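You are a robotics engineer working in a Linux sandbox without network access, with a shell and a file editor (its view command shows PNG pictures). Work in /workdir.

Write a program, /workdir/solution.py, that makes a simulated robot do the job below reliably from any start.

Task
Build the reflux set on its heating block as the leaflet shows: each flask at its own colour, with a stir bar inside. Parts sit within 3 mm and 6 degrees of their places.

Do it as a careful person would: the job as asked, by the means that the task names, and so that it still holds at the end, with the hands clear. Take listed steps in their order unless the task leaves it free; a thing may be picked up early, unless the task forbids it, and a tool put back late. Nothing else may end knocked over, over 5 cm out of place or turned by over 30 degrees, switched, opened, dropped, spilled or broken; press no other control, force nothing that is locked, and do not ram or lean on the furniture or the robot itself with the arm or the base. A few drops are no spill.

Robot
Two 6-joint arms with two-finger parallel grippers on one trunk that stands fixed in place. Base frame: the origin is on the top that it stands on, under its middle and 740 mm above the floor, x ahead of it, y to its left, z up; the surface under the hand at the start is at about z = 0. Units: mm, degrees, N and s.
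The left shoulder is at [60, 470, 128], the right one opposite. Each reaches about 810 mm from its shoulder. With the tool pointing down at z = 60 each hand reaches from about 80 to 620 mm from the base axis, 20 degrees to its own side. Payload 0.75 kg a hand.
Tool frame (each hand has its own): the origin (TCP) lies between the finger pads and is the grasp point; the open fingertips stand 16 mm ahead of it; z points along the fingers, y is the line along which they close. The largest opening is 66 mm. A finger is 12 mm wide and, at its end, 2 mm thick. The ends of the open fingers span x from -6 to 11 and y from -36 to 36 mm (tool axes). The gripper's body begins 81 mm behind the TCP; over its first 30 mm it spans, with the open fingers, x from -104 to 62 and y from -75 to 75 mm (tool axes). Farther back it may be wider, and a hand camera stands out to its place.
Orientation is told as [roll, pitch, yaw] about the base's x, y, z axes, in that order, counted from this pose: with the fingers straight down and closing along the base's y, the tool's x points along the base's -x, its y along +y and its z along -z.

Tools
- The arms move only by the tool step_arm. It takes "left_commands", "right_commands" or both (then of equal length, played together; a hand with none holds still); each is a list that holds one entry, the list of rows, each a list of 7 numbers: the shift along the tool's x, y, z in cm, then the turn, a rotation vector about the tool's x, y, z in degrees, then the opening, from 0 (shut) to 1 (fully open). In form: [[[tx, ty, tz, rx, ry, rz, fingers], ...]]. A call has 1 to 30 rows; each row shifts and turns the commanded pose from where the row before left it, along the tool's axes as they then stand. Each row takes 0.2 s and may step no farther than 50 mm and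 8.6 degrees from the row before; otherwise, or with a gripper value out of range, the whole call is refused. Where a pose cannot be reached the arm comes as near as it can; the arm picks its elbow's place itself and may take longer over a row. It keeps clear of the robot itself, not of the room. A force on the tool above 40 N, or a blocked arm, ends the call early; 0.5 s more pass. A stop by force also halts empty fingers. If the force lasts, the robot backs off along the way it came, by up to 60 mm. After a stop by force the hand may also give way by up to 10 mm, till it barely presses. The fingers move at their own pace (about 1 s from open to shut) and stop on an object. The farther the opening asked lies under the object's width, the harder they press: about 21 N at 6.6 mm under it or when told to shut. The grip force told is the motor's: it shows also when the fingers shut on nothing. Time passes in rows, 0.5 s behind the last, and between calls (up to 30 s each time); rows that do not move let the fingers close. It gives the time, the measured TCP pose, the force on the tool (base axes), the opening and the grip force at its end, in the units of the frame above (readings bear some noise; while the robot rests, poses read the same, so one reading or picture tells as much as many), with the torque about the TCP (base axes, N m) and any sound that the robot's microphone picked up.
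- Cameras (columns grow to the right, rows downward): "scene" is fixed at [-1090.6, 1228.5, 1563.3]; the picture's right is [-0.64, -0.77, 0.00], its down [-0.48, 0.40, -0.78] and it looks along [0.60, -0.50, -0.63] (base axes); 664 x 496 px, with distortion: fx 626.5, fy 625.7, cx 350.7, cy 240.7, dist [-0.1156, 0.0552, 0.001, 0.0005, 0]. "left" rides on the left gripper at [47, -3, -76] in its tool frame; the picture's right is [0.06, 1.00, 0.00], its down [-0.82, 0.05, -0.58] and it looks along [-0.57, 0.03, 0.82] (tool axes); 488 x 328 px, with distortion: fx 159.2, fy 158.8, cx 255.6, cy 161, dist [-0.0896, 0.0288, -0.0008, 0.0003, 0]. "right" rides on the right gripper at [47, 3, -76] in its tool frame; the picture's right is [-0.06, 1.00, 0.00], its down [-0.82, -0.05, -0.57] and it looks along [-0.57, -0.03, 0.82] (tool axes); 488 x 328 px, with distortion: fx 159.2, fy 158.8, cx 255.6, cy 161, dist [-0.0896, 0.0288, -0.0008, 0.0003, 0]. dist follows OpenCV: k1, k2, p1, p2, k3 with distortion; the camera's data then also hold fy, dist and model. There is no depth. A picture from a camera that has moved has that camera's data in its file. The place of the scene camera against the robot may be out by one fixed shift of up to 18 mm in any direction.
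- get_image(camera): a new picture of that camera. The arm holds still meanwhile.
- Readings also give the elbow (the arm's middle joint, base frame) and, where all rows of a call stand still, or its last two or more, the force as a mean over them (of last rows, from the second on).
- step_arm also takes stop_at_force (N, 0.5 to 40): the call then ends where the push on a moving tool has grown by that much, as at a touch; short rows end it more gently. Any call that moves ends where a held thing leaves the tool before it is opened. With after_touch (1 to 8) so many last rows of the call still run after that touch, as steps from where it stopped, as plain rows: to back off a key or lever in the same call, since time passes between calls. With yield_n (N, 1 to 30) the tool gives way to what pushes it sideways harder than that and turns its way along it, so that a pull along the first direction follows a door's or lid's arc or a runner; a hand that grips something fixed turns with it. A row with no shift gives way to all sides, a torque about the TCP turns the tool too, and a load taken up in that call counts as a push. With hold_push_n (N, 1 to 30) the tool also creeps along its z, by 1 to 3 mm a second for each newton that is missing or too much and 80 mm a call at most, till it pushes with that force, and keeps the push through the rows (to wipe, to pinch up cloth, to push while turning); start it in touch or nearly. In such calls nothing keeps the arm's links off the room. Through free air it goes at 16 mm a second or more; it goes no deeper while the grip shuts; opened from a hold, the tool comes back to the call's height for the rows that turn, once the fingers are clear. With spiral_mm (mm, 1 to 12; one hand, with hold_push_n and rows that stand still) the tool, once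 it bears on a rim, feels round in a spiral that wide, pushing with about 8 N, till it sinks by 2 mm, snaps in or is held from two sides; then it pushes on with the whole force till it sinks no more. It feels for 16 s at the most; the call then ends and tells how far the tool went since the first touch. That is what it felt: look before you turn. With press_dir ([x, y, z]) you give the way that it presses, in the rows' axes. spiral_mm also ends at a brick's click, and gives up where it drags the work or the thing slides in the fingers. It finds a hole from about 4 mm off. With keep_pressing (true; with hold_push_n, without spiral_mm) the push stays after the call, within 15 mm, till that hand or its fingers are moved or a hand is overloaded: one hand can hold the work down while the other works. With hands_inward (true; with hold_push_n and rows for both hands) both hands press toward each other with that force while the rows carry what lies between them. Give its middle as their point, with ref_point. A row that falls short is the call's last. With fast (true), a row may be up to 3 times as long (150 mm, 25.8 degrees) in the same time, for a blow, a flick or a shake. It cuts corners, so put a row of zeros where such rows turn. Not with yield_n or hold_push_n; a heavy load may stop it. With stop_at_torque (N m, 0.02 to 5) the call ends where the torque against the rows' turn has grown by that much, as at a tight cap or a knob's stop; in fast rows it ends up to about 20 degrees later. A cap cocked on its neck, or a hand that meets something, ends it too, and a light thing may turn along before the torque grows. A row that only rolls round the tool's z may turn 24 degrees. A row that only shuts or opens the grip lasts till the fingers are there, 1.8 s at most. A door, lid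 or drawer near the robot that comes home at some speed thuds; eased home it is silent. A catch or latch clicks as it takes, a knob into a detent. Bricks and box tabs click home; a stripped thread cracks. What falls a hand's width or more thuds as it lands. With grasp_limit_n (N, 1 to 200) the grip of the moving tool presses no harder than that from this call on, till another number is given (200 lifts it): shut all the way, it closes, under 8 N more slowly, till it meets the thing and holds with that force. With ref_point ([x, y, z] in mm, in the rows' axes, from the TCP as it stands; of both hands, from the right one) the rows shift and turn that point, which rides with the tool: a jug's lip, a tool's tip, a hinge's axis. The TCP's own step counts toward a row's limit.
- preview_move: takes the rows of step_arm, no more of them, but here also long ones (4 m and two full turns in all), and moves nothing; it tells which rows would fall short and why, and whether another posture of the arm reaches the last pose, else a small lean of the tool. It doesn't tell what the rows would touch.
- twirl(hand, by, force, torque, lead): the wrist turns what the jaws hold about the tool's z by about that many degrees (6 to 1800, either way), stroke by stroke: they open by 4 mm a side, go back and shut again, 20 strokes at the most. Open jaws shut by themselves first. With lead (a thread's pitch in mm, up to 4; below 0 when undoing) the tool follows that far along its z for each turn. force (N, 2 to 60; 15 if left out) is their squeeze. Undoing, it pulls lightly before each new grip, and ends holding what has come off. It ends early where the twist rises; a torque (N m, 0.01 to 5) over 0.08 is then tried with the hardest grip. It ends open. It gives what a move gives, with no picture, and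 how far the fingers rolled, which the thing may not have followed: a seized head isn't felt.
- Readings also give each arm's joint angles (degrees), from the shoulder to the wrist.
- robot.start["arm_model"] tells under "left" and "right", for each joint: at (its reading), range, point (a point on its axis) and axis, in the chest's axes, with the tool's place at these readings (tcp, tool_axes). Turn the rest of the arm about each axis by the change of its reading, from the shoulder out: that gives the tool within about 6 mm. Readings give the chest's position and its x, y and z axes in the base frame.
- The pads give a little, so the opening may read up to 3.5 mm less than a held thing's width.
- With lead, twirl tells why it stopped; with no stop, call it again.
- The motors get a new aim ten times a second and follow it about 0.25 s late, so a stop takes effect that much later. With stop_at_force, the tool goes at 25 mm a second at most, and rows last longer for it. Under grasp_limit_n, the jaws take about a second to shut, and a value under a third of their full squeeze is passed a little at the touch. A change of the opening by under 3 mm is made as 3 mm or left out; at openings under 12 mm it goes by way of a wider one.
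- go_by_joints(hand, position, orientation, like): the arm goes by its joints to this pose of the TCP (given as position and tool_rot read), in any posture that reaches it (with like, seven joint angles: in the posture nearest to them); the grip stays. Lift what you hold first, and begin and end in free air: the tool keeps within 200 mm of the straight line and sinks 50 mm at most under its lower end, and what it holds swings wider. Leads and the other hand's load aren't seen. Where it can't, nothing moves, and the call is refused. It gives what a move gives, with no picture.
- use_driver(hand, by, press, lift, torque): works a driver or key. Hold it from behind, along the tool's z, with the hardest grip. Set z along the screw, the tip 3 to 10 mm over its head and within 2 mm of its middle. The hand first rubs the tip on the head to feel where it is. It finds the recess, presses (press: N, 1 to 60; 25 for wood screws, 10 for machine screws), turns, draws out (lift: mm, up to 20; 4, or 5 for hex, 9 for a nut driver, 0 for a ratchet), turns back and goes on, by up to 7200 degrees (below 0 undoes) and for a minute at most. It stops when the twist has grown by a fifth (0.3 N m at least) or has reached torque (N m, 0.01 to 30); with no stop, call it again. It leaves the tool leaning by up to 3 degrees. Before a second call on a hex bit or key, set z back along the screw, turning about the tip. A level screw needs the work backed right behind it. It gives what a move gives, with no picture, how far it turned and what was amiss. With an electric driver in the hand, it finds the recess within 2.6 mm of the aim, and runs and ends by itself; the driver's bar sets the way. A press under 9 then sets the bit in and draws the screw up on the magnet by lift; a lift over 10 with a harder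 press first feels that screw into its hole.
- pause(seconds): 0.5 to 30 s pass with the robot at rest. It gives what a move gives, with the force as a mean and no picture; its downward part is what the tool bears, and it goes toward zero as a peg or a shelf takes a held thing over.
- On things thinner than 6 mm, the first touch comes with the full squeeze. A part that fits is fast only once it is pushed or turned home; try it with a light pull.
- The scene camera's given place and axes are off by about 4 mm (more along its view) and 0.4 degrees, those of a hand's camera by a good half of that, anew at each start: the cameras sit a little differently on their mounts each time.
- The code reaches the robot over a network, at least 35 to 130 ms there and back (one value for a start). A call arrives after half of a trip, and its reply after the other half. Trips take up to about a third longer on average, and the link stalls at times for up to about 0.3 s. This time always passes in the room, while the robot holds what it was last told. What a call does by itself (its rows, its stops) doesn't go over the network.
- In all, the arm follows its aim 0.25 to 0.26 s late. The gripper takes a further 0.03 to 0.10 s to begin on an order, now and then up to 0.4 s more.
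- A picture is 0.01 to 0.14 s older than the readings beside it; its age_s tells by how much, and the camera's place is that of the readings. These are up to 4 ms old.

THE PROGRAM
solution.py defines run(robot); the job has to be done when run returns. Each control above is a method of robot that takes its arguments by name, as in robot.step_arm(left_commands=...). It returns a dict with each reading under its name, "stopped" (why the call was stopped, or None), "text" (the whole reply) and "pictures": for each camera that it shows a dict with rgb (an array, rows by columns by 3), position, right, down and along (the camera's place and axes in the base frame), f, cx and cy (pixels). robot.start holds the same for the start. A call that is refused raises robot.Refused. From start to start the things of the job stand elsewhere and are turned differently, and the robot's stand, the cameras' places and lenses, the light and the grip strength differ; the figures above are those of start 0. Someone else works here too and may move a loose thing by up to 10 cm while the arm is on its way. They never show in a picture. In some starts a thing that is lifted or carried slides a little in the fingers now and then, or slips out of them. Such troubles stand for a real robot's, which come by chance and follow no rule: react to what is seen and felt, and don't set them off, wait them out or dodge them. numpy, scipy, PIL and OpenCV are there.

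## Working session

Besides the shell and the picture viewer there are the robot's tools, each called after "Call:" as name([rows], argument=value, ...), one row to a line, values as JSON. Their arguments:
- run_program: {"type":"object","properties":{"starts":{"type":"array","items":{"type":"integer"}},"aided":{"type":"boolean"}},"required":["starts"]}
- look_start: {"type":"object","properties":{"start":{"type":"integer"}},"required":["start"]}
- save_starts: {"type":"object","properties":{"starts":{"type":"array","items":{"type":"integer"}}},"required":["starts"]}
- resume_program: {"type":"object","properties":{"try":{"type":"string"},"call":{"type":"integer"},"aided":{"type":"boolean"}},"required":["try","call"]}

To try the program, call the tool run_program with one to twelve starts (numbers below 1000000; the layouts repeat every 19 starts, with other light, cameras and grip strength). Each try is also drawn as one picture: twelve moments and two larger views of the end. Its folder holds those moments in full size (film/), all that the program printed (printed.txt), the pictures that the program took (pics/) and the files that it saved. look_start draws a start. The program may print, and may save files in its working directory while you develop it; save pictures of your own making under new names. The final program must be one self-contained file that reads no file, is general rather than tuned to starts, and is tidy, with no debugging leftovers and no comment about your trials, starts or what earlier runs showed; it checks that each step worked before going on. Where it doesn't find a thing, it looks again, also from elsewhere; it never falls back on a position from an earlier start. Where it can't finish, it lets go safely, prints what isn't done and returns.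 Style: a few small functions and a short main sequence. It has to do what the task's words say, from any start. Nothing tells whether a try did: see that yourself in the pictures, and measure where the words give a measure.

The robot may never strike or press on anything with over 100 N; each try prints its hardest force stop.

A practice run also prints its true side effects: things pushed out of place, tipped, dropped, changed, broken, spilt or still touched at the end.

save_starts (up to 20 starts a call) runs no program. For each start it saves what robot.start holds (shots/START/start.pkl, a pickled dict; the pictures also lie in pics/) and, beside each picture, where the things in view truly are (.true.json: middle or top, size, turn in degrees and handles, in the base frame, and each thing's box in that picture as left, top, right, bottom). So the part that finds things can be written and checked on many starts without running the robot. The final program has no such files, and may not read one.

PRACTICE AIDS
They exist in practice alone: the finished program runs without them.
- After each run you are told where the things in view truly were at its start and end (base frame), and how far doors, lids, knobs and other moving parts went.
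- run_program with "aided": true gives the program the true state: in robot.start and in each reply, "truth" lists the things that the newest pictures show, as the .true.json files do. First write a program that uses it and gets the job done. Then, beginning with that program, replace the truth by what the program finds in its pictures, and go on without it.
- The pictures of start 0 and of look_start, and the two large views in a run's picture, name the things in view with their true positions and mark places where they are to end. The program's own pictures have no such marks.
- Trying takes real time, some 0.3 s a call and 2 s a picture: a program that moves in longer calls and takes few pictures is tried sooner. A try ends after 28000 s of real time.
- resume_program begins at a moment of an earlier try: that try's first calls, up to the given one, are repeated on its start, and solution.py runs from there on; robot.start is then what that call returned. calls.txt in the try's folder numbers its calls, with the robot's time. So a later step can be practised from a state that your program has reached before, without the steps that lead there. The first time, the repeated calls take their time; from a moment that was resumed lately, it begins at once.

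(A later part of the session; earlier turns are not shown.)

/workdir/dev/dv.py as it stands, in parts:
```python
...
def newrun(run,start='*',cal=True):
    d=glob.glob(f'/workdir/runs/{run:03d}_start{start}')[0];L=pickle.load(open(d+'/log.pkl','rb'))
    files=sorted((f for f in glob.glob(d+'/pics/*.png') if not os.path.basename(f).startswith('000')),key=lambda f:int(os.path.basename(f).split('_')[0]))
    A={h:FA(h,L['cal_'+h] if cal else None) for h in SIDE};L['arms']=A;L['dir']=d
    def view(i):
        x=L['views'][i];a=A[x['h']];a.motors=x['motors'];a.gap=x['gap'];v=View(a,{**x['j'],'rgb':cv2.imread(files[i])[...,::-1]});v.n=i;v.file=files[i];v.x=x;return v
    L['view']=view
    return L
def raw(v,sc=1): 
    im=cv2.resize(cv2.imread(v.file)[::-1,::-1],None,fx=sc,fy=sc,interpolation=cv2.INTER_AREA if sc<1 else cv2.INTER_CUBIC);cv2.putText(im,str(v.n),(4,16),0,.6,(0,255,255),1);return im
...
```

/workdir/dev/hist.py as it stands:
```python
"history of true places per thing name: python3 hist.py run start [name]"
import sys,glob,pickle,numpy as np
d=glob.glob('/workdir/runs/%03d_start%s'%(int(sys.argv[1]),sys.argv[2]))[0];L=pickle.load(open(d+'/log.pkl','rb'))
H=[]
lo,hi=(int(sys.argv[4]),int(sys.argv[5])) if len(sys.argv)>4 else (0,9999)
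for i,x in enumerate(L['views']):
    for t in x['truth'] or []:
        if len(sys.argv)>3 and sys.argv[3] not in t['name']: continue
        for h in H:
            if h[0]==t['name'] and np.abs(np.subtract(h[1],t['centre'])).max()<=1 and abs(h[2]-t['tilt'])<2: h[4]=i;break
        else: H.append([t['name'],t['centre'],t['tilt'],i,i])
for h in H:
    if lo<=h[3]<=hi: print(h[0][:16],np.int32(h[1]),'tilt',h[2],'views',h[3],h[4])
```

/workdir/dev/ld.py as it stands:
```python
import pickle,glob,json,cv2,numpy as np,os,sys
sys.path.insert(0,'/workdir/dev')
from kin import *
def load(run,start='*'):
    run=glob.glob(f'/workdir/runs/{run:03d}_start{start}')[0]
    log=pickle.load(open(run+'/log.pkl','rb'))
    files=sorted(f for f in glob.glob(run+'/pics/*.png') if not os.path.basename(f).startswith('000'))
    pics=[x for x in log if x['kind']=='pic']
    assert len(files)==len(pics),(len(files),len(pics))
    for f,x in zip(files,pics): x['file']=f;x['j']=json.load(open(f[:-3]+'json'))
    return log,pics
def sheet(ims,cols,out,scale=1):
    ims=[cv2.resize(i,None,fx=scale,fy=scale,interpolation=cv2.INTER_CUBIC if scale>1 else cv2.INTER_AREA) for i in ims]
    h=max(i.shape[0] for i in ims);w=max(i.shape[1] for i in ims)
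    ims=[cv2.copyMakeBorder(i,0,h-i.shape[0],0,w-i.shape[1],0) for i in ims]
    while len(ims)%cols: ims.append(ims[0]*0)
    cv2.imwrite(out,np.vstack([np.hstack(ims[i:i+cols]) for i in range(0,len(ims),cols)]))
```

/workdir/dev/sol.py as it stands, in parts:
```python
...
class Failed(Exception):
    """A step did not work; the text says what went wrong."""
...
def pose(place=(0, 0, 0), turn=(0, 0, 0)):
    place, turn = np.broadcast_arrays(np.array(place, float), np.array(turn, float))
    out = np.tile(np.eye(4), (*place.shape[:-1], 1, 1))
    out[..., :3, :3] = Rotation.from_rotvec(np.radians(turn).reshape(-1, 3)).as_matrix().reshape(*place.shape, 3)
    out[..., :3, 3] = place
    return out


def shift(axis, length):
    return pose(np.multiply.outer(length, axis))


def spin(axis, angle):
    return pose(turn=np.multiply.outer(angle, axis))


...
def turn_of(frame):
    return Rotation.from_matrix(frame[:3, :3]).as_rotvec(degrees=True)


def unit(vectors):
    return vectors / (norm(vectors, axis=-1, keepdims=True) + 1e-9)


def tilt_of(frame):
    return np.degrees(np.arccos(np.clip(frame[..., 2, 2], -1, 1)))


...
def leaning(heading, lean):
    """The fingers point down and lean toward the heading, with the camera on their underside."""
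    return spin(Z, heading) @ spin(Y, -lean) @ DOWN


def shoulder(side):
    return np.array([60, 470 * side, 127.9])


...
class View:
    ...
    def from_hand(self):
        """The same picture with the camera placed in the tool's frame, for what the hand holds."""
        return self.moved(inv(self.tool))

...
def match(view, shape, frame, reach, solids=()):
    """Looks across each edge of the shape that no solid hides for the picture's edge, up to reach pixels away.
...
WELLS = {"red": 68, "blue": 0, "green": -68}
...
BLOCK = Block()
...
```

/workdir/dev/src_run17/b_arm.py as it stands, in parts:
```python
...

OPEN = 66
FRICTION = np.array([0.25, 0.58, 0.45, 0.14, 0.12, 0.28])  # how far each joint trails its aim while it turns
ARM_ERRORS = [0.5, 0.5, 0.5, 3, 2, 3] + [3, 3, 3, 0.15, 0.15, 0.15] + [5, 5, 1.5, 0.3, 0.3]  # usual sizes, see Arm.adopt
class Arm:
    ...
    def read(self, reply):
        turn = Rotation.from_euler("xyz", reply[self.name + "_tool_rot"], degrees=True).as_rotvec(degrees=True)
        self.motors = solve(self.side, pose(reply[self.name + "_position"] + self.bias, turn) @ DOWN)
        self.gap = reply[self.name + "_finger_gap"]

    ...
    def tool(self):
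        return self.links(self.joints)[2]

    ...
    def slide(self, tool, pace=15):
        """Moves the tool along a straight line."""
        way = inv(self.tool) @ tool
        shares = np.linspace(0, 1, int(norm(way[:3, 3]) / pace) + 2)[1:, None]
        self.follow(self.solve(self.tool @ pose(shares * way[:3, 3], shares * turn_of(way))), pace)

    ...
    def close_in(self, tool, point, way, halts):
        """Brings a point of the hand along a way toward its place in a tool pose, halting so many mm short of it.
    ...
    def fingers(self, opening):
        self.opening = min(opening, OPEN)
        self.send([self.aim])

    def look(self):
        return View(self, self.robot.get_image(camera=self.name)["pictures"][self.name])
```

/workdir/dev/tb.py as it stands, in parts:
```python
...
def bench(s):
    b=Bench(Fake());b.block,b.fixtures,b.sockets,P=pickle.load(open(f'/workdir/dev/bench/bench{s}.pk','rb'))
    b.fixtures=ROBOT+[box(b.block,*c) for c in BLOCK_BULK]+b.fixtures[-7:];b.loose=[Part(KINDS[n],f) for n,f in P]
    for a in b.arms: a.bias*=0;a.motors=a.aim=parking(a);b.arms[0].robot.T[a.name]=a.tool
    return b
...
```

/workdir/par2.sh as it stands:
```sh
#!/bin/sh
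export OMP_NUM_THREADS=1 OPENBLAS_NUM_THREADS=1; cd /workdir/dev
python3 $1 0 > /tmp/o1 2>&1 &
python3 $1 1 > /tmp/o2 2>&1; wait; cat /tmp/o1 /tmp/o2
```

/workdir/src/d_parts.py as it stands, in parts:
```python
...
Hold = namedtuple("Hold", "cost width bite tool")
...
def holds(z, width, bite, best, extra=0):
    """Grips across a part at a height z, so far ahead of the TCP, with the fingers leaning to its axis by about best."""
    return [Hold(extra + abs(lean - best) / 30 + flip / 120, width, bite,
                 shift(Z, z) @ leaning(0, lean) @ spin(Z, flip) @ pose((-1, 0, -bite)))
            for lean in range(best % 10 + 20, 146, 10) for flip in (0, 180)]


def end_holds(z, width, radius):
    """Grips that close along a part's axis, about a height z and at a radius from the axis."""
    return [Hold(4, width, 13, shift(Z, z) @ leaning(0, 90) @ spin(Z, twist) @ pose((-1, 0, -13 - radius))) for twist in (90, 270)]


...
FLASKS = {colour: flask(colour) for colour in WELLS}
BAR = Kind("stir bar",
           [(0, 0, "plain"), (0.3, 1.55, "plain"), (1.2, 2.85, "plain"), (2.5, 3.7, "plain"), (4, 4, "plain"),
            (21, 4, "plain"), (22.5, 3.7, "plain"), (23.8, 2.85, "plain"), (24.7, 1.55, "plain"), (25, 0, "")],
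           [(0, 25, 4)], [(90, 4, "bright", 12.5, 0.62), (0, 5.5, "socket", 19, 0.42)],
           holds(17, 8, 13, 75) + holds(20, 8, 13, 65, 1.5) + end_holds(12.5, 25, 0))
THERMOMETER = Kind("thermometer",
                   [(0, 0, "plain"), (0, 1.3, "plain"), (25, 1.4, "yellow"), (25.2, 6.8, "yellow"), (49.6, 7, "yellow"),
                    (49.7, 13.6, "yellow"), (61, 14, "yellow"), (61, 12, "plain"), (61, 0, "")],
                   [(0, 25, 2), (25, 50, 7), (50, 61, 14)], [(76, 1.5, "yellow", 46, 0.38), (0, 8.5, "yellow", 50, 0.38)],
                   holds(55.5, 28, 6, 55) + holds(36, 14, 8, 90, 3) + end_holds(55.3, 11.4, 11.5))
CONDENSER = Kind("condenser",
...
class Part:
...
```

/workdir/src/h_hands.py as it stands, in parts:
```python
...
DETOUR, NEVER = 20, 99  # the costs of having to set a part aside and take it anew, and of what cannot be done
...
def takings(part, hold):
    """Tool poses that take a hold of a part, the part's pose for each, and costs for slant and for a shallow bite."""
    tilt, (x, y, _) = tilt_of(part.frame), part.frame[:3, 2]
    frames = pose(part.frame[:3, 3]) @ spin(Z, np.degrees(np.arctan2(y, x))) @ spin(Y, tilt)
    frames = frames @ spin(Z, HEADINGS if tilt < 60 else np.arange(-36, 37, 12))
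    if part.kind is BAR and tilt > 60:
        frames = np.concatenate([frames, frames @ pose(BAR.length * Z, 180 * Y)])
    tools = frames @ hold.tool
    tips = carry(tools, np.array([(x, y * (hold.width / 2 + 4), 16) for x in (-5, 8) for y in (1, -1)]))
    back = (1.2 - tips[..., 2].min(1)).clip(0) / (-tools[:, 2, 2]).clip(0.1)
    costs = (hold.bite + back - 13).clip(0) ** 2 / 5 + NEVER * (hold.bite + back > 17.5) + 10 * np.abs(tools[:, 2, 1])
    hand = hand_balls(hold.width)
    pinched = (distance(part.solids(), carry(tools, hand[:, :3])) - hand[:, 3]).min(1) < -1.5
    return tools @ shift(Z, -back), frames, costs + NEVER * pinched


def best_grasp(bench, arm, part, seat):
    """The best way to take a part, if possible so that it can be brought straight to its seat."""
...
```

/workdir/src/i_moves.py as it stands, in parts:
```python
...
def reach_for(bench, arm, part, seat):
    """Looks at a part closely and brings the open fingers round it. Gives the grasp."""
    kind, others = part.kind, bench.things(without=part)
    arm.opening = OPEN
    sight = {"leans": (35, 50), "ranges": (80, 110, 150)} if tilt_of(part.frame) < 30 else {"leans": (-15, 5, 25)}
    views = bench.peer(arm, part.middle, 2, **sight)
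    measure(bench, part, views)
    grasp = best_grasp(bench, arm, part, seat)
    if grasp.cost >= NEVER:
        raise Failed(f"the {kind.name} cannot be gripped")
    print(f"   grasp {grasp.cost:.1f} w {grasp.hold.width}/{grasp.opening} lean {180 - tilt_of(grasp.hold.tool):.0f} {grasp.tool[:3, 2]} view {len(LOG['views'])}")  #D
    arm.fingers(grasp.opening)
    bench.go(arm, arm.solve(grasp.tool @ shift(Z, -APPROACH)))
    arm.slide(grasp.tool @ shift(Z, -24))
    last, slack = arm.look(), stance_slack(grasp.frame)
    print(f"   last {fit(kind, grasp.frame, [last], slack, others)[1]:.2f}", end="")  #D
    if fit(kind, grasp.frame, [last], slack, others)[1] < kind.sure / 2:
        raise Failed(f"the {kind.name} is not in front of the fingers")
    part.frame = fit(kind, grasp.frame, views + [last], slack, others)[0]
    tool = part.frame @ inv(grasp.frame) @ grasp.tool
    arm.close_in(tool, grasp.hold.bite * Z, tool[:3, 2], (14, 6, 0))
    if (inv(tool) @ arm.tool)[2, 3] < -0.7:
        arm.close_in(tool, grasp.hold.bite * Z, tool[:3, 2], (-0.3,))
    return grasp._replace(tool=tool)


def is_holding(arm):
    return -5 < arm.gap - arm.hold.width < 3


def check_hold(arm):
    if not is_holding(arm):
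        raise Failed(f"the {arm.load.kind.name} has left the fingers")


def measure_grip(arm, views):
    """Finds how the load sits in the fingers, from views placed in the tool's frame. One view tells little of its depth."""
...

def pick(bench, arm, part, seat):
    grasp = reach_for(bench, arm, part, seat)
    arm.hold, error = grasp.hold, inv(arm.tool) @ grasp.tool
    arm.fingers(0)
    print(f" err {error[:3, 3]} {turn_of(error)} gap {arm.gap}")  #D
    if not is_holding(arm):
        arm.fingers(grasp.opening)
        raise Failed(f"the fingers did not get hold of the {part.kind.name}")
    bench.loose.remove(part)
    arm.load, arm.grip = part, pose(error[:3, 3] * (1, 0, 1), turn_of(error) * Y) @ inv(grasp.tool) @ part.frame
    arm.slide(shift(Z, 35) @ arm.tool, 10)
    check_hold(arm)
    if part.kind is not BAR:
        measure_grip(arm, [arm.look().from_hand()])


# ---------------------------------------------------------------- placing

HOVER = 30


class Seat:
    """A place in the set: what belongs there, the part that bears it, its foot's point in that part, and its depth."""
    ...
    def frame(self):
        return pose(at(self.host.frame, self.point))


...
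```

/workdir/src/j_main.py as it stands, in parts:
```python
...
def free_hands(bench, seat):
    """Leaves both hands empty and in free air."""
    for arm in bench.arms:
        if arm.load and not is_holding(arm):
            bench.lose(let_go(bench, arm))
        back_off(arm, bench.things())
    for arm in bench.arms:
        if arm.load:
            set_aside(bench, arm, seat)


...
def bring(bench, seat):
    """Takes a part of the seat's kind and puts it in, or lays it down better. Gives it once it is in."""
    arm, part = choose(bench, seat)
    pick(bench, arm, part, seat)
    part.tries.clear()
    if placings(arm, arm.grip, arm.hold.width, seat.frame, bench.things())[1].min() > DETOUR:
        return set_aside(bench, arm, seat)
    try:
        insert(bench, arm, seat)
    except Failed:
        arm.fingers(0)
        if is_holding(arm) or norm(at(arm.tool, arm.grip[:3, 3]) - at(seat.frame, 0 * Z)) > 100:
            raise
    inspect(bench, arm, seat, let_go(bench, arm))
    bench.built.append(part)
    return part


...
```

```bash
cd /workdir; python3 - <<'EOF'
def sub(p,a,b):
    s=open(p).read();assert s.count(a)==1,(p,a,s.count(a));open(p,'w').write(s.replace(a,b))
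sub('src/d_parts.py','holds(17, 8, 13, 75) + holds(20, 8, 13, 65, 1.5)','holds(17, 8, 12, 75) + holds(20, 8, 12, 65, 1.5)')
sub('src/d_parts.py','''Hold(4, width, 13, shift(Z, z) @ leaning(0, 90) @ spin(Z, twist) @ pose((-1, 0, -13 - radius)))''','''Hold(4, width, 12, shift(Z, z) @ leaning(0, 90) @ spin(Z, twist) @ pose((-1, 0, -12 - radius)))''')
sub('src/d_parts.py','end_holds(55.3, 11.4, 11.5)','end_holds(55.3, 11.4, 12.5)')
sub('src/h_hands.py','''    back = (1.2 - tips[..., 2].min(1)).clip(0) / (-tools[:, 2, 2]).clip(0.1)
    costs = (hold.bite + back - 13).clip(0) ** 2 / 5 + NEVER * (hold.bite + back > 17.5) + 10 * np.abs(tools[:, 2, 1])
''','''    back = (-tips[..., 2].min(1)).clip(0) / (-tools[:, 2, 2]).clip(0.1)
    costs = 1.5 * (hold.bite + back - 12.5).clip(0) ** 2 + NEVER * (hold.bite + back > 17) + 10 * np.abs(tools[:, 2, 1])
''')
sub('src/i_moves.py','''    arm.close_in(tool, grasp.hold.bite * Z, tool[:3, 2], (14, 6, 0))
    if (inv(tool) @ arm.tool)[2, 3] < -0.7:
        arm.close_in(tool, grasp.hold.bite * Z, tool[:3, 2], (-0.3,))
''','''    beyond = 1.3 if kind is BAR else 0  # a stir bar is only safe in fingertips that have come right down to the table
    arm.close_in(tool, grasp.hold.bite * Z, tool[:3, 2], (14, 6, -beyond))
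    if (inv(tool) @ arm.tool)[2, 3] < beyond - 0.7:
        arm.close_in(tool, grasp.hold.bite * Z, tool[:3, 2], (-beyond - 0.3,))
''')
sub('src/i_moves.py','''def is_holding(arm):
    return -5 < arm.gap - arm.hold.width < 3


def check_hold(arm):
    if not is_holding(arm):
''','''def check_hold(arm):
    if arm.gap < SHUT:
''')
sub('src/b_arm.py','OPEN = 66\n','OPEN, SHUT = 66, 3.5\n')
s=open('src/i_moves.py').read()
old=s[s.index('def pick('):s.index('# ---------------------------------------------------------------- placing')]
new='''def pick(bench, arm, part, seat):
    """Grips a part and lifts it, farther if it slides down in the fingers."""
    grasp = reach_for(bench, arm, part, seat)
    arm.fingers(0)
    arm.hold, error = grasp.hold, inv(arm.tool) @ grasp.tool
    print(f" err {error[:3, 3]} {turn_of(error)} gap {arm.gap}")  #D
    if not -4.5 < arm.gap - arm.hold.width < 3:
        arm.fingers(grasp.opening)
        raise Failed(f"the fingers did not get hold of the {part.kind.name}")
    bench.loose.remove(part)
    arm.load, arm.grip = part, pose(error[:3, 3] * (1, 0, 1), turn_of(error) * Y) @ inv(grasp.tool) @ part.frame
    for _ in range(3):
        arm.slide(shift(Z, 35) @ arm.tool, 10)
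        check_hold(arm)
        if part.kind is not BAR:
            measure_grip(arm, [arm.look().from_hand()])
        if (arm.tool @ arm.grip - part.frame)[2, 3] > 27:
            break


'''
open('src/i_moves.py','w').write(s.replace(old,new))
sub('src/j_main.py','if arm.load and not is_holding(arm):','if arm.load and arm.gap < SHUT:')
sub('src/j_main.py','if is_holding(arm) or norm(','if arm.gap > SHUT or norm(')
EOF
./build.sh; grep -n is_holding src/*.py; cat > dev/t_plan.py <<'EOF'
from tb import *
import sys
for s in range(19)[int(sys.argv[1])::2]:
    b=bench(s);blk=Part(BLOCK,b.block);o=[]
    for c,y in WELLS.items():
        b.loose=[p for p in b.loose if p.kind is not FLASKS[c]];b.built.append(Part(FLASKS[c],b.block@pose((0,y,46))))
    for host in list(b.built):
        seat=Seat(BAR,host,65*Z,3)
        g,a,p=min(((best_grasp(b,a,p,seat),a,p) for a in b.arms for p in b.loose if p.kind is BAR),key=lambda r:r[0].cost)
        bite=(inv(g.tool)@g.frame@inv(inv(g.hold.tool))@pose((1,0,g.hold.bite)))[2,3]
        o.append('%s %.1f w%d L%.0f t%.0f bite%.1f'%(a.name[0],g.cost,g.hold.width,180-tilt_of(g.hold.tool),tilt_of(p.frame),bite));b.loose.remove(p)
    p=[p for p in b.loose if p.kind is THERMOMETER][0];seat=Seat(THERMOMETER,blk,(0,-120,37),25);g=min((best_grasp(b,a,p,seat) for a in b.arms),key=lambda g:g.cost)
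    print(s,' | '.join(o),'| therm %.1f w%d L%.0f'%(g.cost,g.hold.width,180-tilt_of(g.hold.tool)),flush=True)
EOF
./par2.sh t_plan.py
```

```text
0 l 3.0 w8 L75 t90 bite13.0 | l 3.8 w8 L85 t90 bite12.1 | l 5.1 w8 L95 t90 bite12.0 | therm 1.7 w28 L75
2 l 3.3 w8 L85 t90 bite12.0 | l 6.9 w8 L25 t0 bite12.0 | l 11.5 w8 L95 t90 bite14.1 | therm 6.9 w28 L75
4 l 5.4 w8 L75 t90 bite12.9 | l 5.8 w8 L95 t90 bite12.0 | l 16.5 w8 L105 t90 bite14.7 | therm 3.9 w28 L75
6 l 5.1 w8 L85 t90 bite13.4 | l 5.3 w8 L95 t90 bite12.5 | l 7.4 w8 L25 t0 bite12.0 | therm 3.3 w28 L65
8 l 4.4 w8 L85 t90 bite12.6 | l 4.6 w8 L85 t90 bite12.8 | l 8.7 w8 L75 t90 bite12.8 | therm 1.2 w28 L55
10 l 3.4 w8 L85 t90 bite12.6 | l 10.5 w8 L85 t90 bite14.2 | l 12.4 w8 L95 t90 bite14.3 | therm 7.7 w28 L65
12 l 2.6 w8 L75 t90 bite12.6 | l 3.7 w8 L75 t90 bite12.8 | l 7.0 w8 L105 t90 bite13.1 | therm 0.8 w28 L55
14 l 3.1 w8 L75 t90 bite13.0 | l 3.5 w8 L85 t90 bite12.4 | l 4.0 w8 L75 t90 bite12.6 | therm 1.4 w28 L65
16 l 10.0 w8 L105 t91 bite13.7 | l 12.0 w8 L85 t90 bite14.3 | l 19.1 w8 L65 t90 bite14.5 | therm 1.6 w28 L55
18 l 2.8 w8 L75 t90 bite12.8 | l 3.1 w8 L75 t90 bite13.0 | l 3.6 w8 L85 t90 bite12.7 | therm 15.4 w11 L90
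1 l 3.4 w8 L85 t90 bite12.4 | l 3.9 w8 L85 t90 bite12.6 | l 11.2 w8 L75 t90 bite13.2 | therm 1.3 w28 L55
3 l 4.3 w8 L85 t90 bite12.5 | l 7.3 w8 L95 t90 bite12.5 | l 10.1 w8 L95 t90 bite13.6 | therm 1.0 w28 L55
5 l 3.4 w8 L85 t90 bite12.5 | l 5.3 w8 L95 t90 bite12.8 | l 5.3 w8 L95 t90 bite12.6 | therm 5.2 w28 L75
7 l 3.5 w8 L85 t90 bite12.4 | l 6.9 w8 L25 t0 bite12.0 | l 13.9 w8 L105 t90 bite14.3 | therm 6.7 w28 L55
9 l 3.4 w8 L85 t90 bite12.5 | l 3.4 w8 L85 t90 bite12.3 | l 5.3 w8 L95 t90 bite12.7 | therm 2.9 w28 L85
11 l 3.6 w8 L85 t90 bite12.9 | l 4.6 w8 L85 t90 bite12.4 | l 5.4 w8 L95 t90 bite12.0 | therm 1.0 w28 L55
13 l 3.2 w8 L75 t90 bite13.0 | l 3.3 w8 L85 t90 bite12.2 | l 3.5 w8 L85 t90 bite12.7 | therm 2.5 w28 L45
15 l 3.4 w8 L85 t90 bite12.2 | l 4.3 w8 L95 t90 bite12.0 | l 6.8 w8 L25 t0 bite12.0 | therm 3.9 w28 L75
17 l 6.8 w8 L25 t0 bite12.0 | l 7.6 w8 L85 t90 bite12.9 | l 8.2 w8 L85 t91 bite12.9 | therm 1.4 w28 L55
```

```bash
cd /workdir; grep -B4 -A8 "not in front" runs/018_start234/printed.txt | cut -c1-170; cd dev; python3 hist.py 18 234 "short stir" | head -12; cat > fin.py <<'EOF'
"final true tilts and retries per run"
import sys,glob,pickle,re,numpy as np
for d in sorted(glob.glob('/workdir/runs/%03d_start*'%int(sys.argv[1]))):
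    L=pickle.load(open(d+'/log.pkl','rb'));txt=open(d+'/printed.txt').read();T={}
    for x in L['views'][-4:]:
        for t in x['truth'] or []:
            if t['centre'][2]>66 and 'leaf' not in t['name']: T[(t['name'][:3],round(t['centre'][1]/20))]=t['tilt']
    miss=[m for m in re.findall(r'left \[(.*?)\]',txt) if len(m.split())==4 and float(m.split()[2])>5]
    print(d[-3:],'max tilt',max(T.values(),default=0),'rim misses',len(miss),'tries',txt.count('Trying'),'aside',txt.count('aside'))
EOF
python3 fin.py 18
```

```text
   shade 0.20 share 0.86
600 stir bar left [117.92 219.91  17.44] view 120 call 363
   measure 0.91 moved [ 0.54  0.59 -0.46]
   grasp 6.1 w 8/34 lean 25 [ 0.28  0.32 -0.91] view 122
   last 0.15Trying again, since the stir bar is not in front of the fingers.
615 stir bar right [118.46 220.49  16.98] view 123 call 372
   measure 0.72 moved [-0.25 -0.72 -2.97]
   grasp 9.7 w 8/34 lean 35 [ 0.13  0.56 -0.82] view 125
   last 0.45 err [ 0.19 -0.06 -0.18] [ 0.02 -0.09  0.14] gap 6.7
   place 0.3 [ 0.5  -0.29 -0.82] [ 80.  37.  51. -33. 103. 106.] view 126
   host 0.71 moved [0.4  0.33 0.06] side 0.77 off [-0.87 -0.29  0.18] from [-116.36  176.79    8.5 ]
   grip2 0.75 [ 0.06 -0.03 -2.98] 2.3
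   left [-0.62  0.62  2.66  0.  ]
short stir bar [216 366   4] tilt 90 views 0 109
short stir bar [117 223  18] tilt 0 views 0 125
short stir bar [237 230   4] tilt 90 views 0 99
short stir bar [258 129 155] tilt 180 views 100 100
short stir bar [259 128 162] tilt 178 views 101 101
short stir bar [260 131 159] tilt 179 views 102 104
short stir bar [257 130 124] tilt 178 views 105 105
short stir bar [257 136  62] tilt 155 views 106 157
short stir bar [258  60 157] tilt 179 views 110 114
short stir bar [259  61 161] tilt 179 views 111 111
short stir bar [260  61 157] tilt 179 views 112 112
short stir bar [258  59 127] tilt 178 views 115 115
228 max tilt 0 rim misses 1 tries 0 aside 0
230 max tilt 0 rim misses 2 tries 1 aside 1
231 max tilt 0 rim misses 4 tries 0 aside 0
234 max tilt 0 rim misses 0 tries 1 aside 0
235 max tilt 0 rim misses 1 tries 0 aside 0
236 max tilt 0 rim misses 2 tries 0 aside 0
240 max tilt 0 rim misses 5 tries 0 aside 0
241 max tilt 0 rim misses 1 tries 0 aside 0
243 max tilt 0 rim misses 1 tries 0 aside 0
244 max tilt 90 rim misses 1 tries 11 aside 0
245 max tilt 0 rim misses 0 tries 1 aside 0
246 max tilt 0 rim misses 3 tries 0 aside 0
```

```bash
cd /workdir; python3 - <<'EOF'
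import re,glob
for d in sorted(glob.glob('runs/018_start*')):
    kind=None;L=open(d+'/printed.txt').read().split('\n')
    for i,l in enumerate(L):
        m=re.match(r'\d+ (.*?) (left|right) ',l)
        if m: kind=m.group(1)[-5:]+' '+m.group(2)[0];n=0
        if l.startswith('   left ['):
            v=list(map(float,l[9:-1].split()));n+=1
            if v[2]>5:
                nxt=[x for x in L[i+1:i+4] if 'grip' in x or 'host' in x]
                print(d[-3:],kind,n,v[:3],'| was',L[i-1].strip()[:32],'| next',' '.join(x.strip()[:38] for x in nxt))
EOF
grep -h -o "last [0-9.]*" runs/018*/printed.txt | sort | head -12 | tr '\n' ' '; cd dev; cat > t.py <<'EOF'
from dv import *
L=newrun(18,234);F=pose((118.46,220.49,4.5))
ims=[raw(L['view'](122)),raw(L['view'](125))]
cv2.imwrite('/workdir/v/m.png',np.hstack([cv2.resize(i[120:300,150:330],None,fx=3,fy=3,interpolation=cv2.INTER_CUBIC) for i in ims]))
EOF
python3 t.py
```

```text
228 flask l 1 [3.78, -1.93, 13.51] | was grip2 0.78 [-0.    1.04 -0.73] - | next host 0.87 moved [-0.15  0.22 -0.14] si grip2 0.76 [ 0.72 -1.06 -1.24] 1.8
230 flask l 1 [-2.86, -3.28, 11.84] | was grip2 0.82 [ 0.05 -0.62 -0.5 ] 0 | next host 0.78 moved [-0.45  0.58  0.11] si grip2 0.80 [ 3.06  0.93 -3.31] 4.7
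230 flask l 1 [-0.65, -2.1, 12.64] | was grip2 0.70 [ 0.62 -0.54 -0.64] 0 | next host 0.89 moved [0.01 0.25 0.21] side  grip2 0.73 [ 0.87  0.48 -1.37] 1.9
231 flask l 1 [-1.1, -1.86, 12.36] | was grip2 0.78 [-0.51 -0.38 -1.82] 0 | next host 0.73 moved [-0.08  0.04  0.33] si grip2 0.77 [ 2.14  0.43 -2.14] 2.8
231 meter r 1 [-0.97, 1.51, 18.05] | was grip2 0.59 [ 0.08  0.74 -1.2 ] 0 | next host 0.90 moved [-0.41 -0.57 -0.41] si grip2 0.61 [ 0.71 -0.95 -2.07] 2.3
231 meter r 2 [0.08, -0.38, 23.5] | was grip2 0.61 [ 0.71 -0.95 -2.07] 2 | next host 0.91 moved [-0.38 -0.59 -0.41] si grip2 0.60 [ 0.55 -0.1  -0.43] 0.6 sli
231 meter r 3 [0.93, 2.19, 24.05] | was grip2 0.60 [ 0.55 -0.1  -0.43] 0 | next host 0.91 moved [-0.36 -0.62 -0.36] si grip2 0.63 [ 1.06 -0.1  -2.08] 2.6
235 meter r 1 [1.67, 1.38, 23.15] | was grip2 0.55 [ 0.88  1.13 -1.32] - | next host 0.89 moved [ 0.09  0.72 -0.09] si grip2 0.55 [-0.11 -0.48 -0.92] 0.6 sli
236 meter r 1 [1.36, 1.14, 22.38] | was grip2 0.59 [-0.41 -1.01 -0.29] 0 | next host 0.86 moved [0.41 0.22 0.26] side  grip2 0.63 [-0.23  0.92 -1.45] 0.6
236 enser r 1 [1.35, 1.37, 16.76] | was grip2 0.42 [ 0.41 -0.79  2.84] 0 | next host 0.63 moved [ 0.04  0.13 -0.23] si grip2 0.44 [-0.18  1.26 -3.09] 0.9 sli
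240 meter r 1 [0.09, 0.78, 22.75] | was grip2 0.55 [0.8  0.91 0.66] 2.0  | next host 0.81 moved [ 0.21 -0.55  0.11] si grip2 0.52 [ 0.25 -1.15 -1.26] 0.1 sli
240 enser r 1 [0.39, 3.39, 13.66] | was grip2 0.66 [-1.82 -0.16 -4.35] 0 | next host 0.63 moved [-0.47 -0.24  0.08] si grip2 0.68 [ 1.82 -0.18  1.16] -0.2
240 enser r 2 [2.28, 3.91, 10.21] | was grip2 0.68 [ 1.82 -0.18  1.16] - | next host 0.55 moved [-0.38 -0.26  0.11] si grip2 0.67 [ 0.71  0.13 -0.63] 0.9
240 enser r 3 [1.21, 1.57, 26.98] | was grip2 0.67 [ 0.71  0.13 -0.63] 0 | next host 0.56 moved [-0.27 -0.27  0.18] si grip2 0.70 [-0.14 -0.15 -0.24] 0.1
240 enser r 4 [1.63, -0.04, 12.67] | was grip2 0.70 [-0.14 -0.15 -0.24] 0 | next host 0.57 moved [-0.1  -0.31  0.22] si grip2 0.78 [-0.14 -0.1   0.36] -0.1
241 flask l 1 [-0.5, -1.81, 13.67] | was grip2 0.83 [ 0.2   0.69 -0.61] - | next host 0.84 moved [ 0.32 -0.27 -0.01] si grip2 0.84 [-0.39 -0.56  0.35] -0.2
243 meter r 1 [2.76, 0.9, 21.86] | was grip2 0.67 [-2.59  0.79  3.52] 1 | next host 0.77 moved [ 0.68 -0.49  0.8 ] si grip2 0.66 [ 0.09 -1.04 -2.05] -2.1
244 flask l 1 [-0.33, -2.44, 12.6] | was grip2 0.79 [ 0.58  1.04 -1.21] 1 | next host 0.77 moved [-0.04 -0.04  0.4 ] si grip2 0.78 [-0.27 -0.8   0.24] -0.5
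246 meter r 1 [1.63, 1.72, 23.03] | was grip2 0.60 [ 0.22 -0.49 -1.1 ] 0 | next host 0.77 moved [ 0.07 -0.25  0.09] si grip2 0.56 [ 0.09 -0.01 -0.84] -0.0 sl
246 enser r 1 [0.18, -0.96, 9.2] | was grip2 0.75 [ 2.34  0.42 -1.06] 1 | next host 0.65 moved [-0.6  -0.14 -0.53] si grip2 0.82 [-2.16  0.28 -1.74] -0.0
246 enser r 2 [0.43, -0.28, 16.62] | was grip2 0.82 [-2.16  0.28 -1.74] - | next host 0.63 moved [-0.56 -0.15 -0.52] si grip2 0.71 [-0.01 -0.39 -0.12] -0.2
last 0.15 last 0.30 last 0.33 last 0.33 last 0.35 last 0.35 last 0.38 last 0.40 last 0.42 last 0.42 last 0.42 last 0.42 
```

View /workdir/v/m.png

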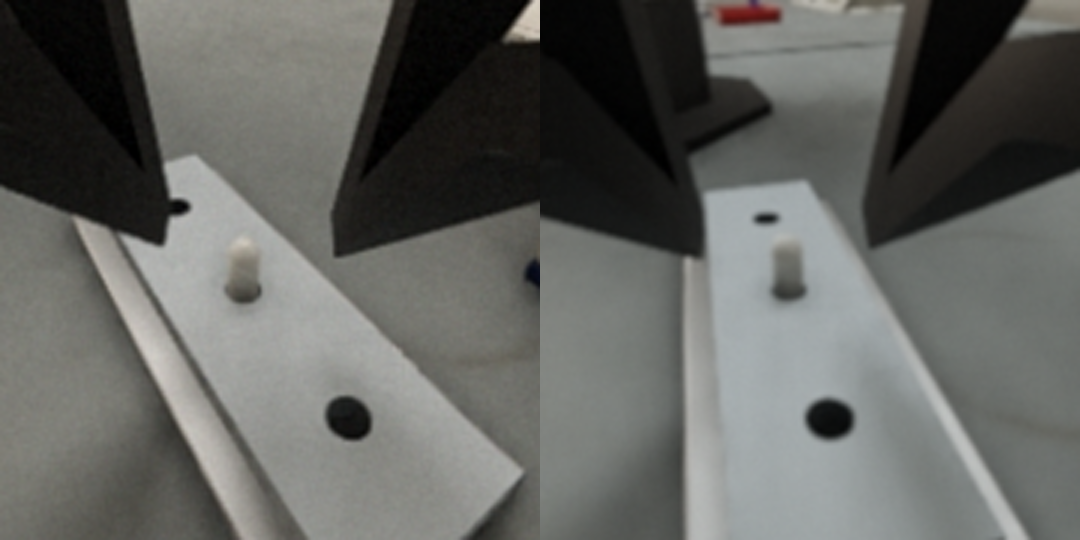

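```bash
cd /workdir/dev; cat > t_low.py <<'EOF'
"lateral error (radial, tangential to the shoulder) through close_in and lower"
from dv import *
import sys
R={}
for d in sorted(glob.glob('/workdir/runs/%03d_start*'%int(sys.argv[1]))):
    L=newrun(int(sys.argv[1]),d[-3:]);N=L['notes'];i=0
    while i<len(N):
        if N[i][1]=='lower' and N[i-1][1]=='close' and N[i-1][0]==N[i][0]:
            j=i
            while j<len(N) and N[j][1]=='lower' and N[j][0]==N[i][0]: j+=1
            x=L['views'][N[i][0]-1];P=np.array([n[3] for n in N[i:j]]);r=unit((P[0]-shoulder(SIDE[x['h']]))*(1,1,0));A=np.array([r,np.cross(Z,r),Z])
            R.setdefault(x['load'][-5:],[]).append((d[-3:],np.array([n[3] for n in N[i-3:i]])@A.T,(P-P[0])@A.T,[n[2] for n in N[i:j]]));i=j
        else: i+=1
for k,r in R.items():
    C=np.array([x[1] for x in r]);print(k,len(r),'close last: mean',C[:,-1].mean(0),'sd',C[:,-1].std(0))
    for m in(1,2,3):
        D=np.array([x[2][m] for x in r if len(x[2])>m+1 and x[2][m][2]<-5*m])
        if len(D): print('   free step',m,len(D),'mean',D.mean(0),'sd',D.std(0))
    D=np.array([x[2][-1] for x in r]);print('   end',D.mean(0),D.std(0))
for x in R['flask'][:8]+R['meter'][:8]: print(x[0],x[1][-1].round(1),np.round(x[3],1),x[2][1:].round(1).tolist())
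EOF
python3 t_low.py 18
```

```text
Traceback (most recent call last):
  File "/workdir/dev/t_low.py", line 12, in <module>
    R.setdefault(x['load'][-5:],[]).append((d[-3:],np.array([n[3] for n in N[i-3:i]])@A.T,(P-P[0])@A.T,[n[2] for n in N[i:j]]));i=j
                 ~~~~~~~~~^^^^^
TypeError: 'NoneType' object is not subscriptable
```

```bash
cd /workdir/dev; sed -i "s/x=L\['views'\]\[N\[i\]\[0\]-1\];/x=[v for v in L['views'][:N[i][0]] if v['load']][-1];/" t_low.py; python3 t_low.py 18
```

```text
flask 42 close last: mean [0.05 0.02 0.1 ] sd [0.52 0.6  0.67]
   free step 1 36 mean [-0.03 -0.01 -7.94] sd [0.5  0.49 0.65]
   free step 2 35 mean [  0.99  -0.2  -11.77] sd [0.51 0.73 0.9 ]
   end [  1.54  -0.3  -10.23] [0.64 1.21 3.94]
r bar 40 close last: mean [-0.06 -0.08 -0.21] sd [0.52 0.43 0.89]
   end [-0.    0.04 -0.37] [0.15 0.39 0.87]
meter 19 close last: mean [-0.32  0.07 -0.08] sd [0.61 0.59 0.76]
   free step 1 8 mean [ 0.05 -0.09 -6.1 ] sd [0.54 0.37 0.72]
   free step 2 9 mean [  0.07  -0.15 -11.83] sd [0.63 0.46 1.28]
   free step 3 9 mean [  0.01  -0.22 -17.79] sd [0.79 0.39 1.92]
   end [  1.49  -0.2  -12.98] [ 0.71  0.83 10.83]
enser 40 close last: mean [-0.14 -0.02 -0.36] sd [0.63 0.62 1.81]
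   free step 1 27 mean [-0.07 -0.01 -6.42] sd [0.48 0.27 0.88]
   free step 2 27 mean [ -0.08  -0.09 -12.61] sd [0.68 0.4  1.57]
   free step 3 18 mean [  0.76  -0.22 -16.62] sd [0.81 0.4  1.02]
   end [  1.85  -0.13 -14.36] [1.07 1.01 5.  ]
 tube 33 close last: mean [-0.02 -0.   -0.09] sd [0.37 0.58 1.04]
   free step 1 21 mean [ 0.35  0.13 -6.82] sd [0.4  0.65 0.95]
   free step 2 23 mean [  0.26   0.19 -12.93] sd [0.52 0.63 1.44]
   free step 3 10 mean [  0.42   0.29 -15.75] sd [0.95 0.61 0.56]
   end [  1.36  -0.02 -15.55] [0.98 0.99 1.46]
228 [-0.7  0.5  0.5] [ 8. 16. 24. 28.] [[0.3, -0.8, -9.8], [0.8, -0.6, -11.4], [1.4, -0.5, -11.7]]
228 [-0.4  0.8  0.7] [ 8.  16.  24.  28.2] [[0.8, -0.3, -7.5], [0.8, -0.2, -13.9], [1.9, 0.3, -13.9]]
228 [0.8 0.2 0.7] [ 8 16] [[1.8, 2.1, -0.3]]
228 [ 0.  -0.  -0.5] [ 8.  15.8 23.6 27. ] [[-0.3, 0.4, -7.8], [0.8, 0.0, -12.0], [1.1, 0.5, -12.1]]
230 [0.5 0.5 0.6] [ 8.  16.  17.7] [[0.2, -2.9, -1.0], [0.3, -4.1, -1.4]]
230 [0.2 0.9 0.8] [ 8.  16.  24.  28.3] [[-0.4, -0.8, -8.1], [1.2, -1.5, -12.0], [2.0, -1.7, -12.3]]
230 [-0.2  0.1 -0.1] [ 8.  16.  24.  27.4] [[-0.5, -0.1, -7.6], [0.5, -0.4, -10.8], [1.1, -0.5, -10.9]]
230 [-0.   0.8  0.3] [ 8 16] [[1.6, -2.2, -0.6]]
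228 [ 0.  -0.1 -0.7] [ 6.5 12.6 17.3 21.7 26.9 31.2 33.6] [[0.2, -0.3, -4.8], [0.2, 0.1, -9.1], [0.1, -0.1, -14.4], [0.3, 0.0, -18.6], [0.9, 0.4, -21.0], [1.4, 0.7, -21.0]]
230 [0.  0.3 1. ] [ 6.5 12.5 19.6 26.4 33.4 35.3] [[0.2, 0.0, -7.1], [0.4, 0.2, -13.8], [0.9, -0.2, -20.9], [2.0, -0.2, -22.7], [2.2, -0.3, -22.6]]
231 [-0.8 -0.1 -1.3] [ 6.5 10.7] [[1.9, 1.2, -0.3]]
231 [-0.6 -0.3  0.3] [ 6.5 10.9] [[1.0, 0.8, -0.8]]
231 [-0.3  0.5  1.1] [ 6.5 10.8] [[1.4, 0.7, -0.5]]
231 [-0.5 -0.6 -1.7] [ 6.5 10.1 15.  18.3 22.2 27.5 32.3] [[-0.6, 0.4, -4.9], [-0.9, 0.5, -8.2], [-0.4, 0.3, -12.1], [-0.7, 0.6, -17.4], [-0.5, 0.5, -22.2], [1.3, 0.9, -22.3]]
234 [ 0.4  0.7 -0.2] [ 6.5 11.2 16.4 22.4 28.7 34. ] [[-0.8, -0.0, -5.2], [-0.8, 0.1, -11.2], [-0.8, -0.1, -17.5], [-0.7, -0.3, -22.8], [1.2, -0.7, -22.6]]
235 [0.4 0.4 0.8] [ 6.5 11.4] [[1.9, -1.4, -0.5]]
```

```bash
cd /workdir/dev; cat >> t_low.py <<'EOF'
print()
for x in R['enser']:
    if x[0] in('240','246','236'): print(x[0],x[1][:,2].round(1),x[1][-1,:2].round(1),np.round(x[3],1),x[2][1:,2].round(1))
EOF
python3 t_low.py 18 | tail -16; grep -A22 "^913 cond" ../runs/018_start240/printed.txt | grep -E "place|left" | cut -c1-100;  grep -E "condenser (l|r)|place|left \[" ../runs/018_start246/printed.txt | grep -A12 -m1 condenser | cut -c1-100
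```

```text
236 [ 0.4  0.6 -1.6] [-1.2 -0.7] [ 6.5 12.1 16.2 19.9 23.7 27.3 29. ] [ -4.   -7.8 -11.6 -15.2 -16.8 -16.7]
236 [ 0.8  0.4 -1.4] [-0.1  0.1] [ 6.5 12.5 18.4 24.4 26.9] [ -5.9 -11.8 -14.4 -14.4]
236 [ 0.5  0.5 -0.5] [-0.7  0.1] [ 6.5 12.1] [-0.7]
236 [ 0.8  0.3 -0.6] [-0.1 -0. ] [ 6.5 13.  19.3 24.8 28.6] [ -6.3 -11.8 -15.6 -15.7]
240 [-0.3  0.1  0.6] [0.2 0.2] [ 6.5 13.4 18.9 22.7 25.6] [ -5.5  -9.3 -12.2 -13.5]
240 [-2.8 -0.7  2.6] [1.8 0.3] [ 6.5 10.8 16.9 23.9 30.3] [ -6.1 -13.1 -19.5 -19.1]
240 [ 2.9 -3.2  1.7] [-0.8  0.3] [6.5] []
240 [ 0.4 -1.3 -0.8] [ 0. -1.] [ 6.5 12.2 15.1 16.7] [-2.9 -4.5 -4.4]
240 [-3.1  0.7  3.2] [0.7 0.3] [ 6.5 14.5 22.5 30.5] [ -7.7 -15.4 -15.4]
240 [ 0.3  5.2 -1.2] [0.7 1.8] [ 6.5 12.1 17.7 22.6 28.4] [ -5.5 -10.5 -16.3 -17.6]
240 [-0.6  0.4  0.8] [-0.7  1.7] [ 6.5 12.7 19.7 26.  28.6] [ -7.1 -13.3 -15.9 -16. ]
246 [ 0.1  3.3 -3. ] [-0.2 -0.6] [ 6.5  9.3 12.1 14.3 16.3 18.1] [-2.8 -5.  -7.  -8.8 -9.2]
246 [ 2.5 -3.2 -1.3] [-1.1 -0.4] [ 6.5  9.3 11.1] [-1.8 -2.2]
246 [ 0.5 -1.2 -0.2] [-0.4 -0.2] [ 6.5 11.8 17.2 22.6 28.1] [ -5.4 -10.8 -16.3 -16.1]
246 [-0.9  0.2 -0.5] [ 0.2 -0.7] [ 6.5 12.7 18.5 24.4 28.4] [ -5.8 -11.7 -15.8 -15.4]
246 [-0.5  0.5 -2.1] [0.1 0. ] [ 6.5 12.4 17.2 22.5 26.1] [ -4.7 -10.1 -13.7 -13.5]
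   place 0.3 [ 0.52  0.45 -0.72] [ 73.  32.  52. -26.  60.  39.] view 173
   left [ 0.42  3.2  -0.69  0.  ]
   place 0.3 [-0.12  0.69 -0.72] [ 53.  22.  73.  37.  58. -59.] view 186
   left [-0.79  2.31  2.06  0.  ]
754 condenser right [ 379.92 -298.6    68.32] view 142 call 441
   place 0.6 [-0.12  0.69 -0.72] [ 65.  33.  55.  28.  57. -43.] view 146
   left [ 0.18 -0.96  9.2   0.  ]
   left [ 0.43 -0.28 16.62  0.  ]
   left [-1.37  2.55  1.96  0.  ]
861 condenser right [ 340.09 -194.92   68.7 ] view 161 call 518
   place 0.3 [ 0.53  0.44 -0.72] [ 79.  19.  76. -34.  53.  51.] view 165
   left [0.42 1.8  1.42 0.  ]
934 condenser right [ 359.53 -247.47   68.05] view 174 call 567
   place 0.3 [-0.35  0.61 -0.71] [ 52.  15.  82.  44.  69. -80.] view 178
   left [0.3  1.75 1.84 0.  ]
1004 guard tube left [393.67 121.51  33.88] view 187 call 614
   place 0.2 [-0.63 -0.53 -0.57] [  35.    8.   85.   54.  101. -101.] view 191
```

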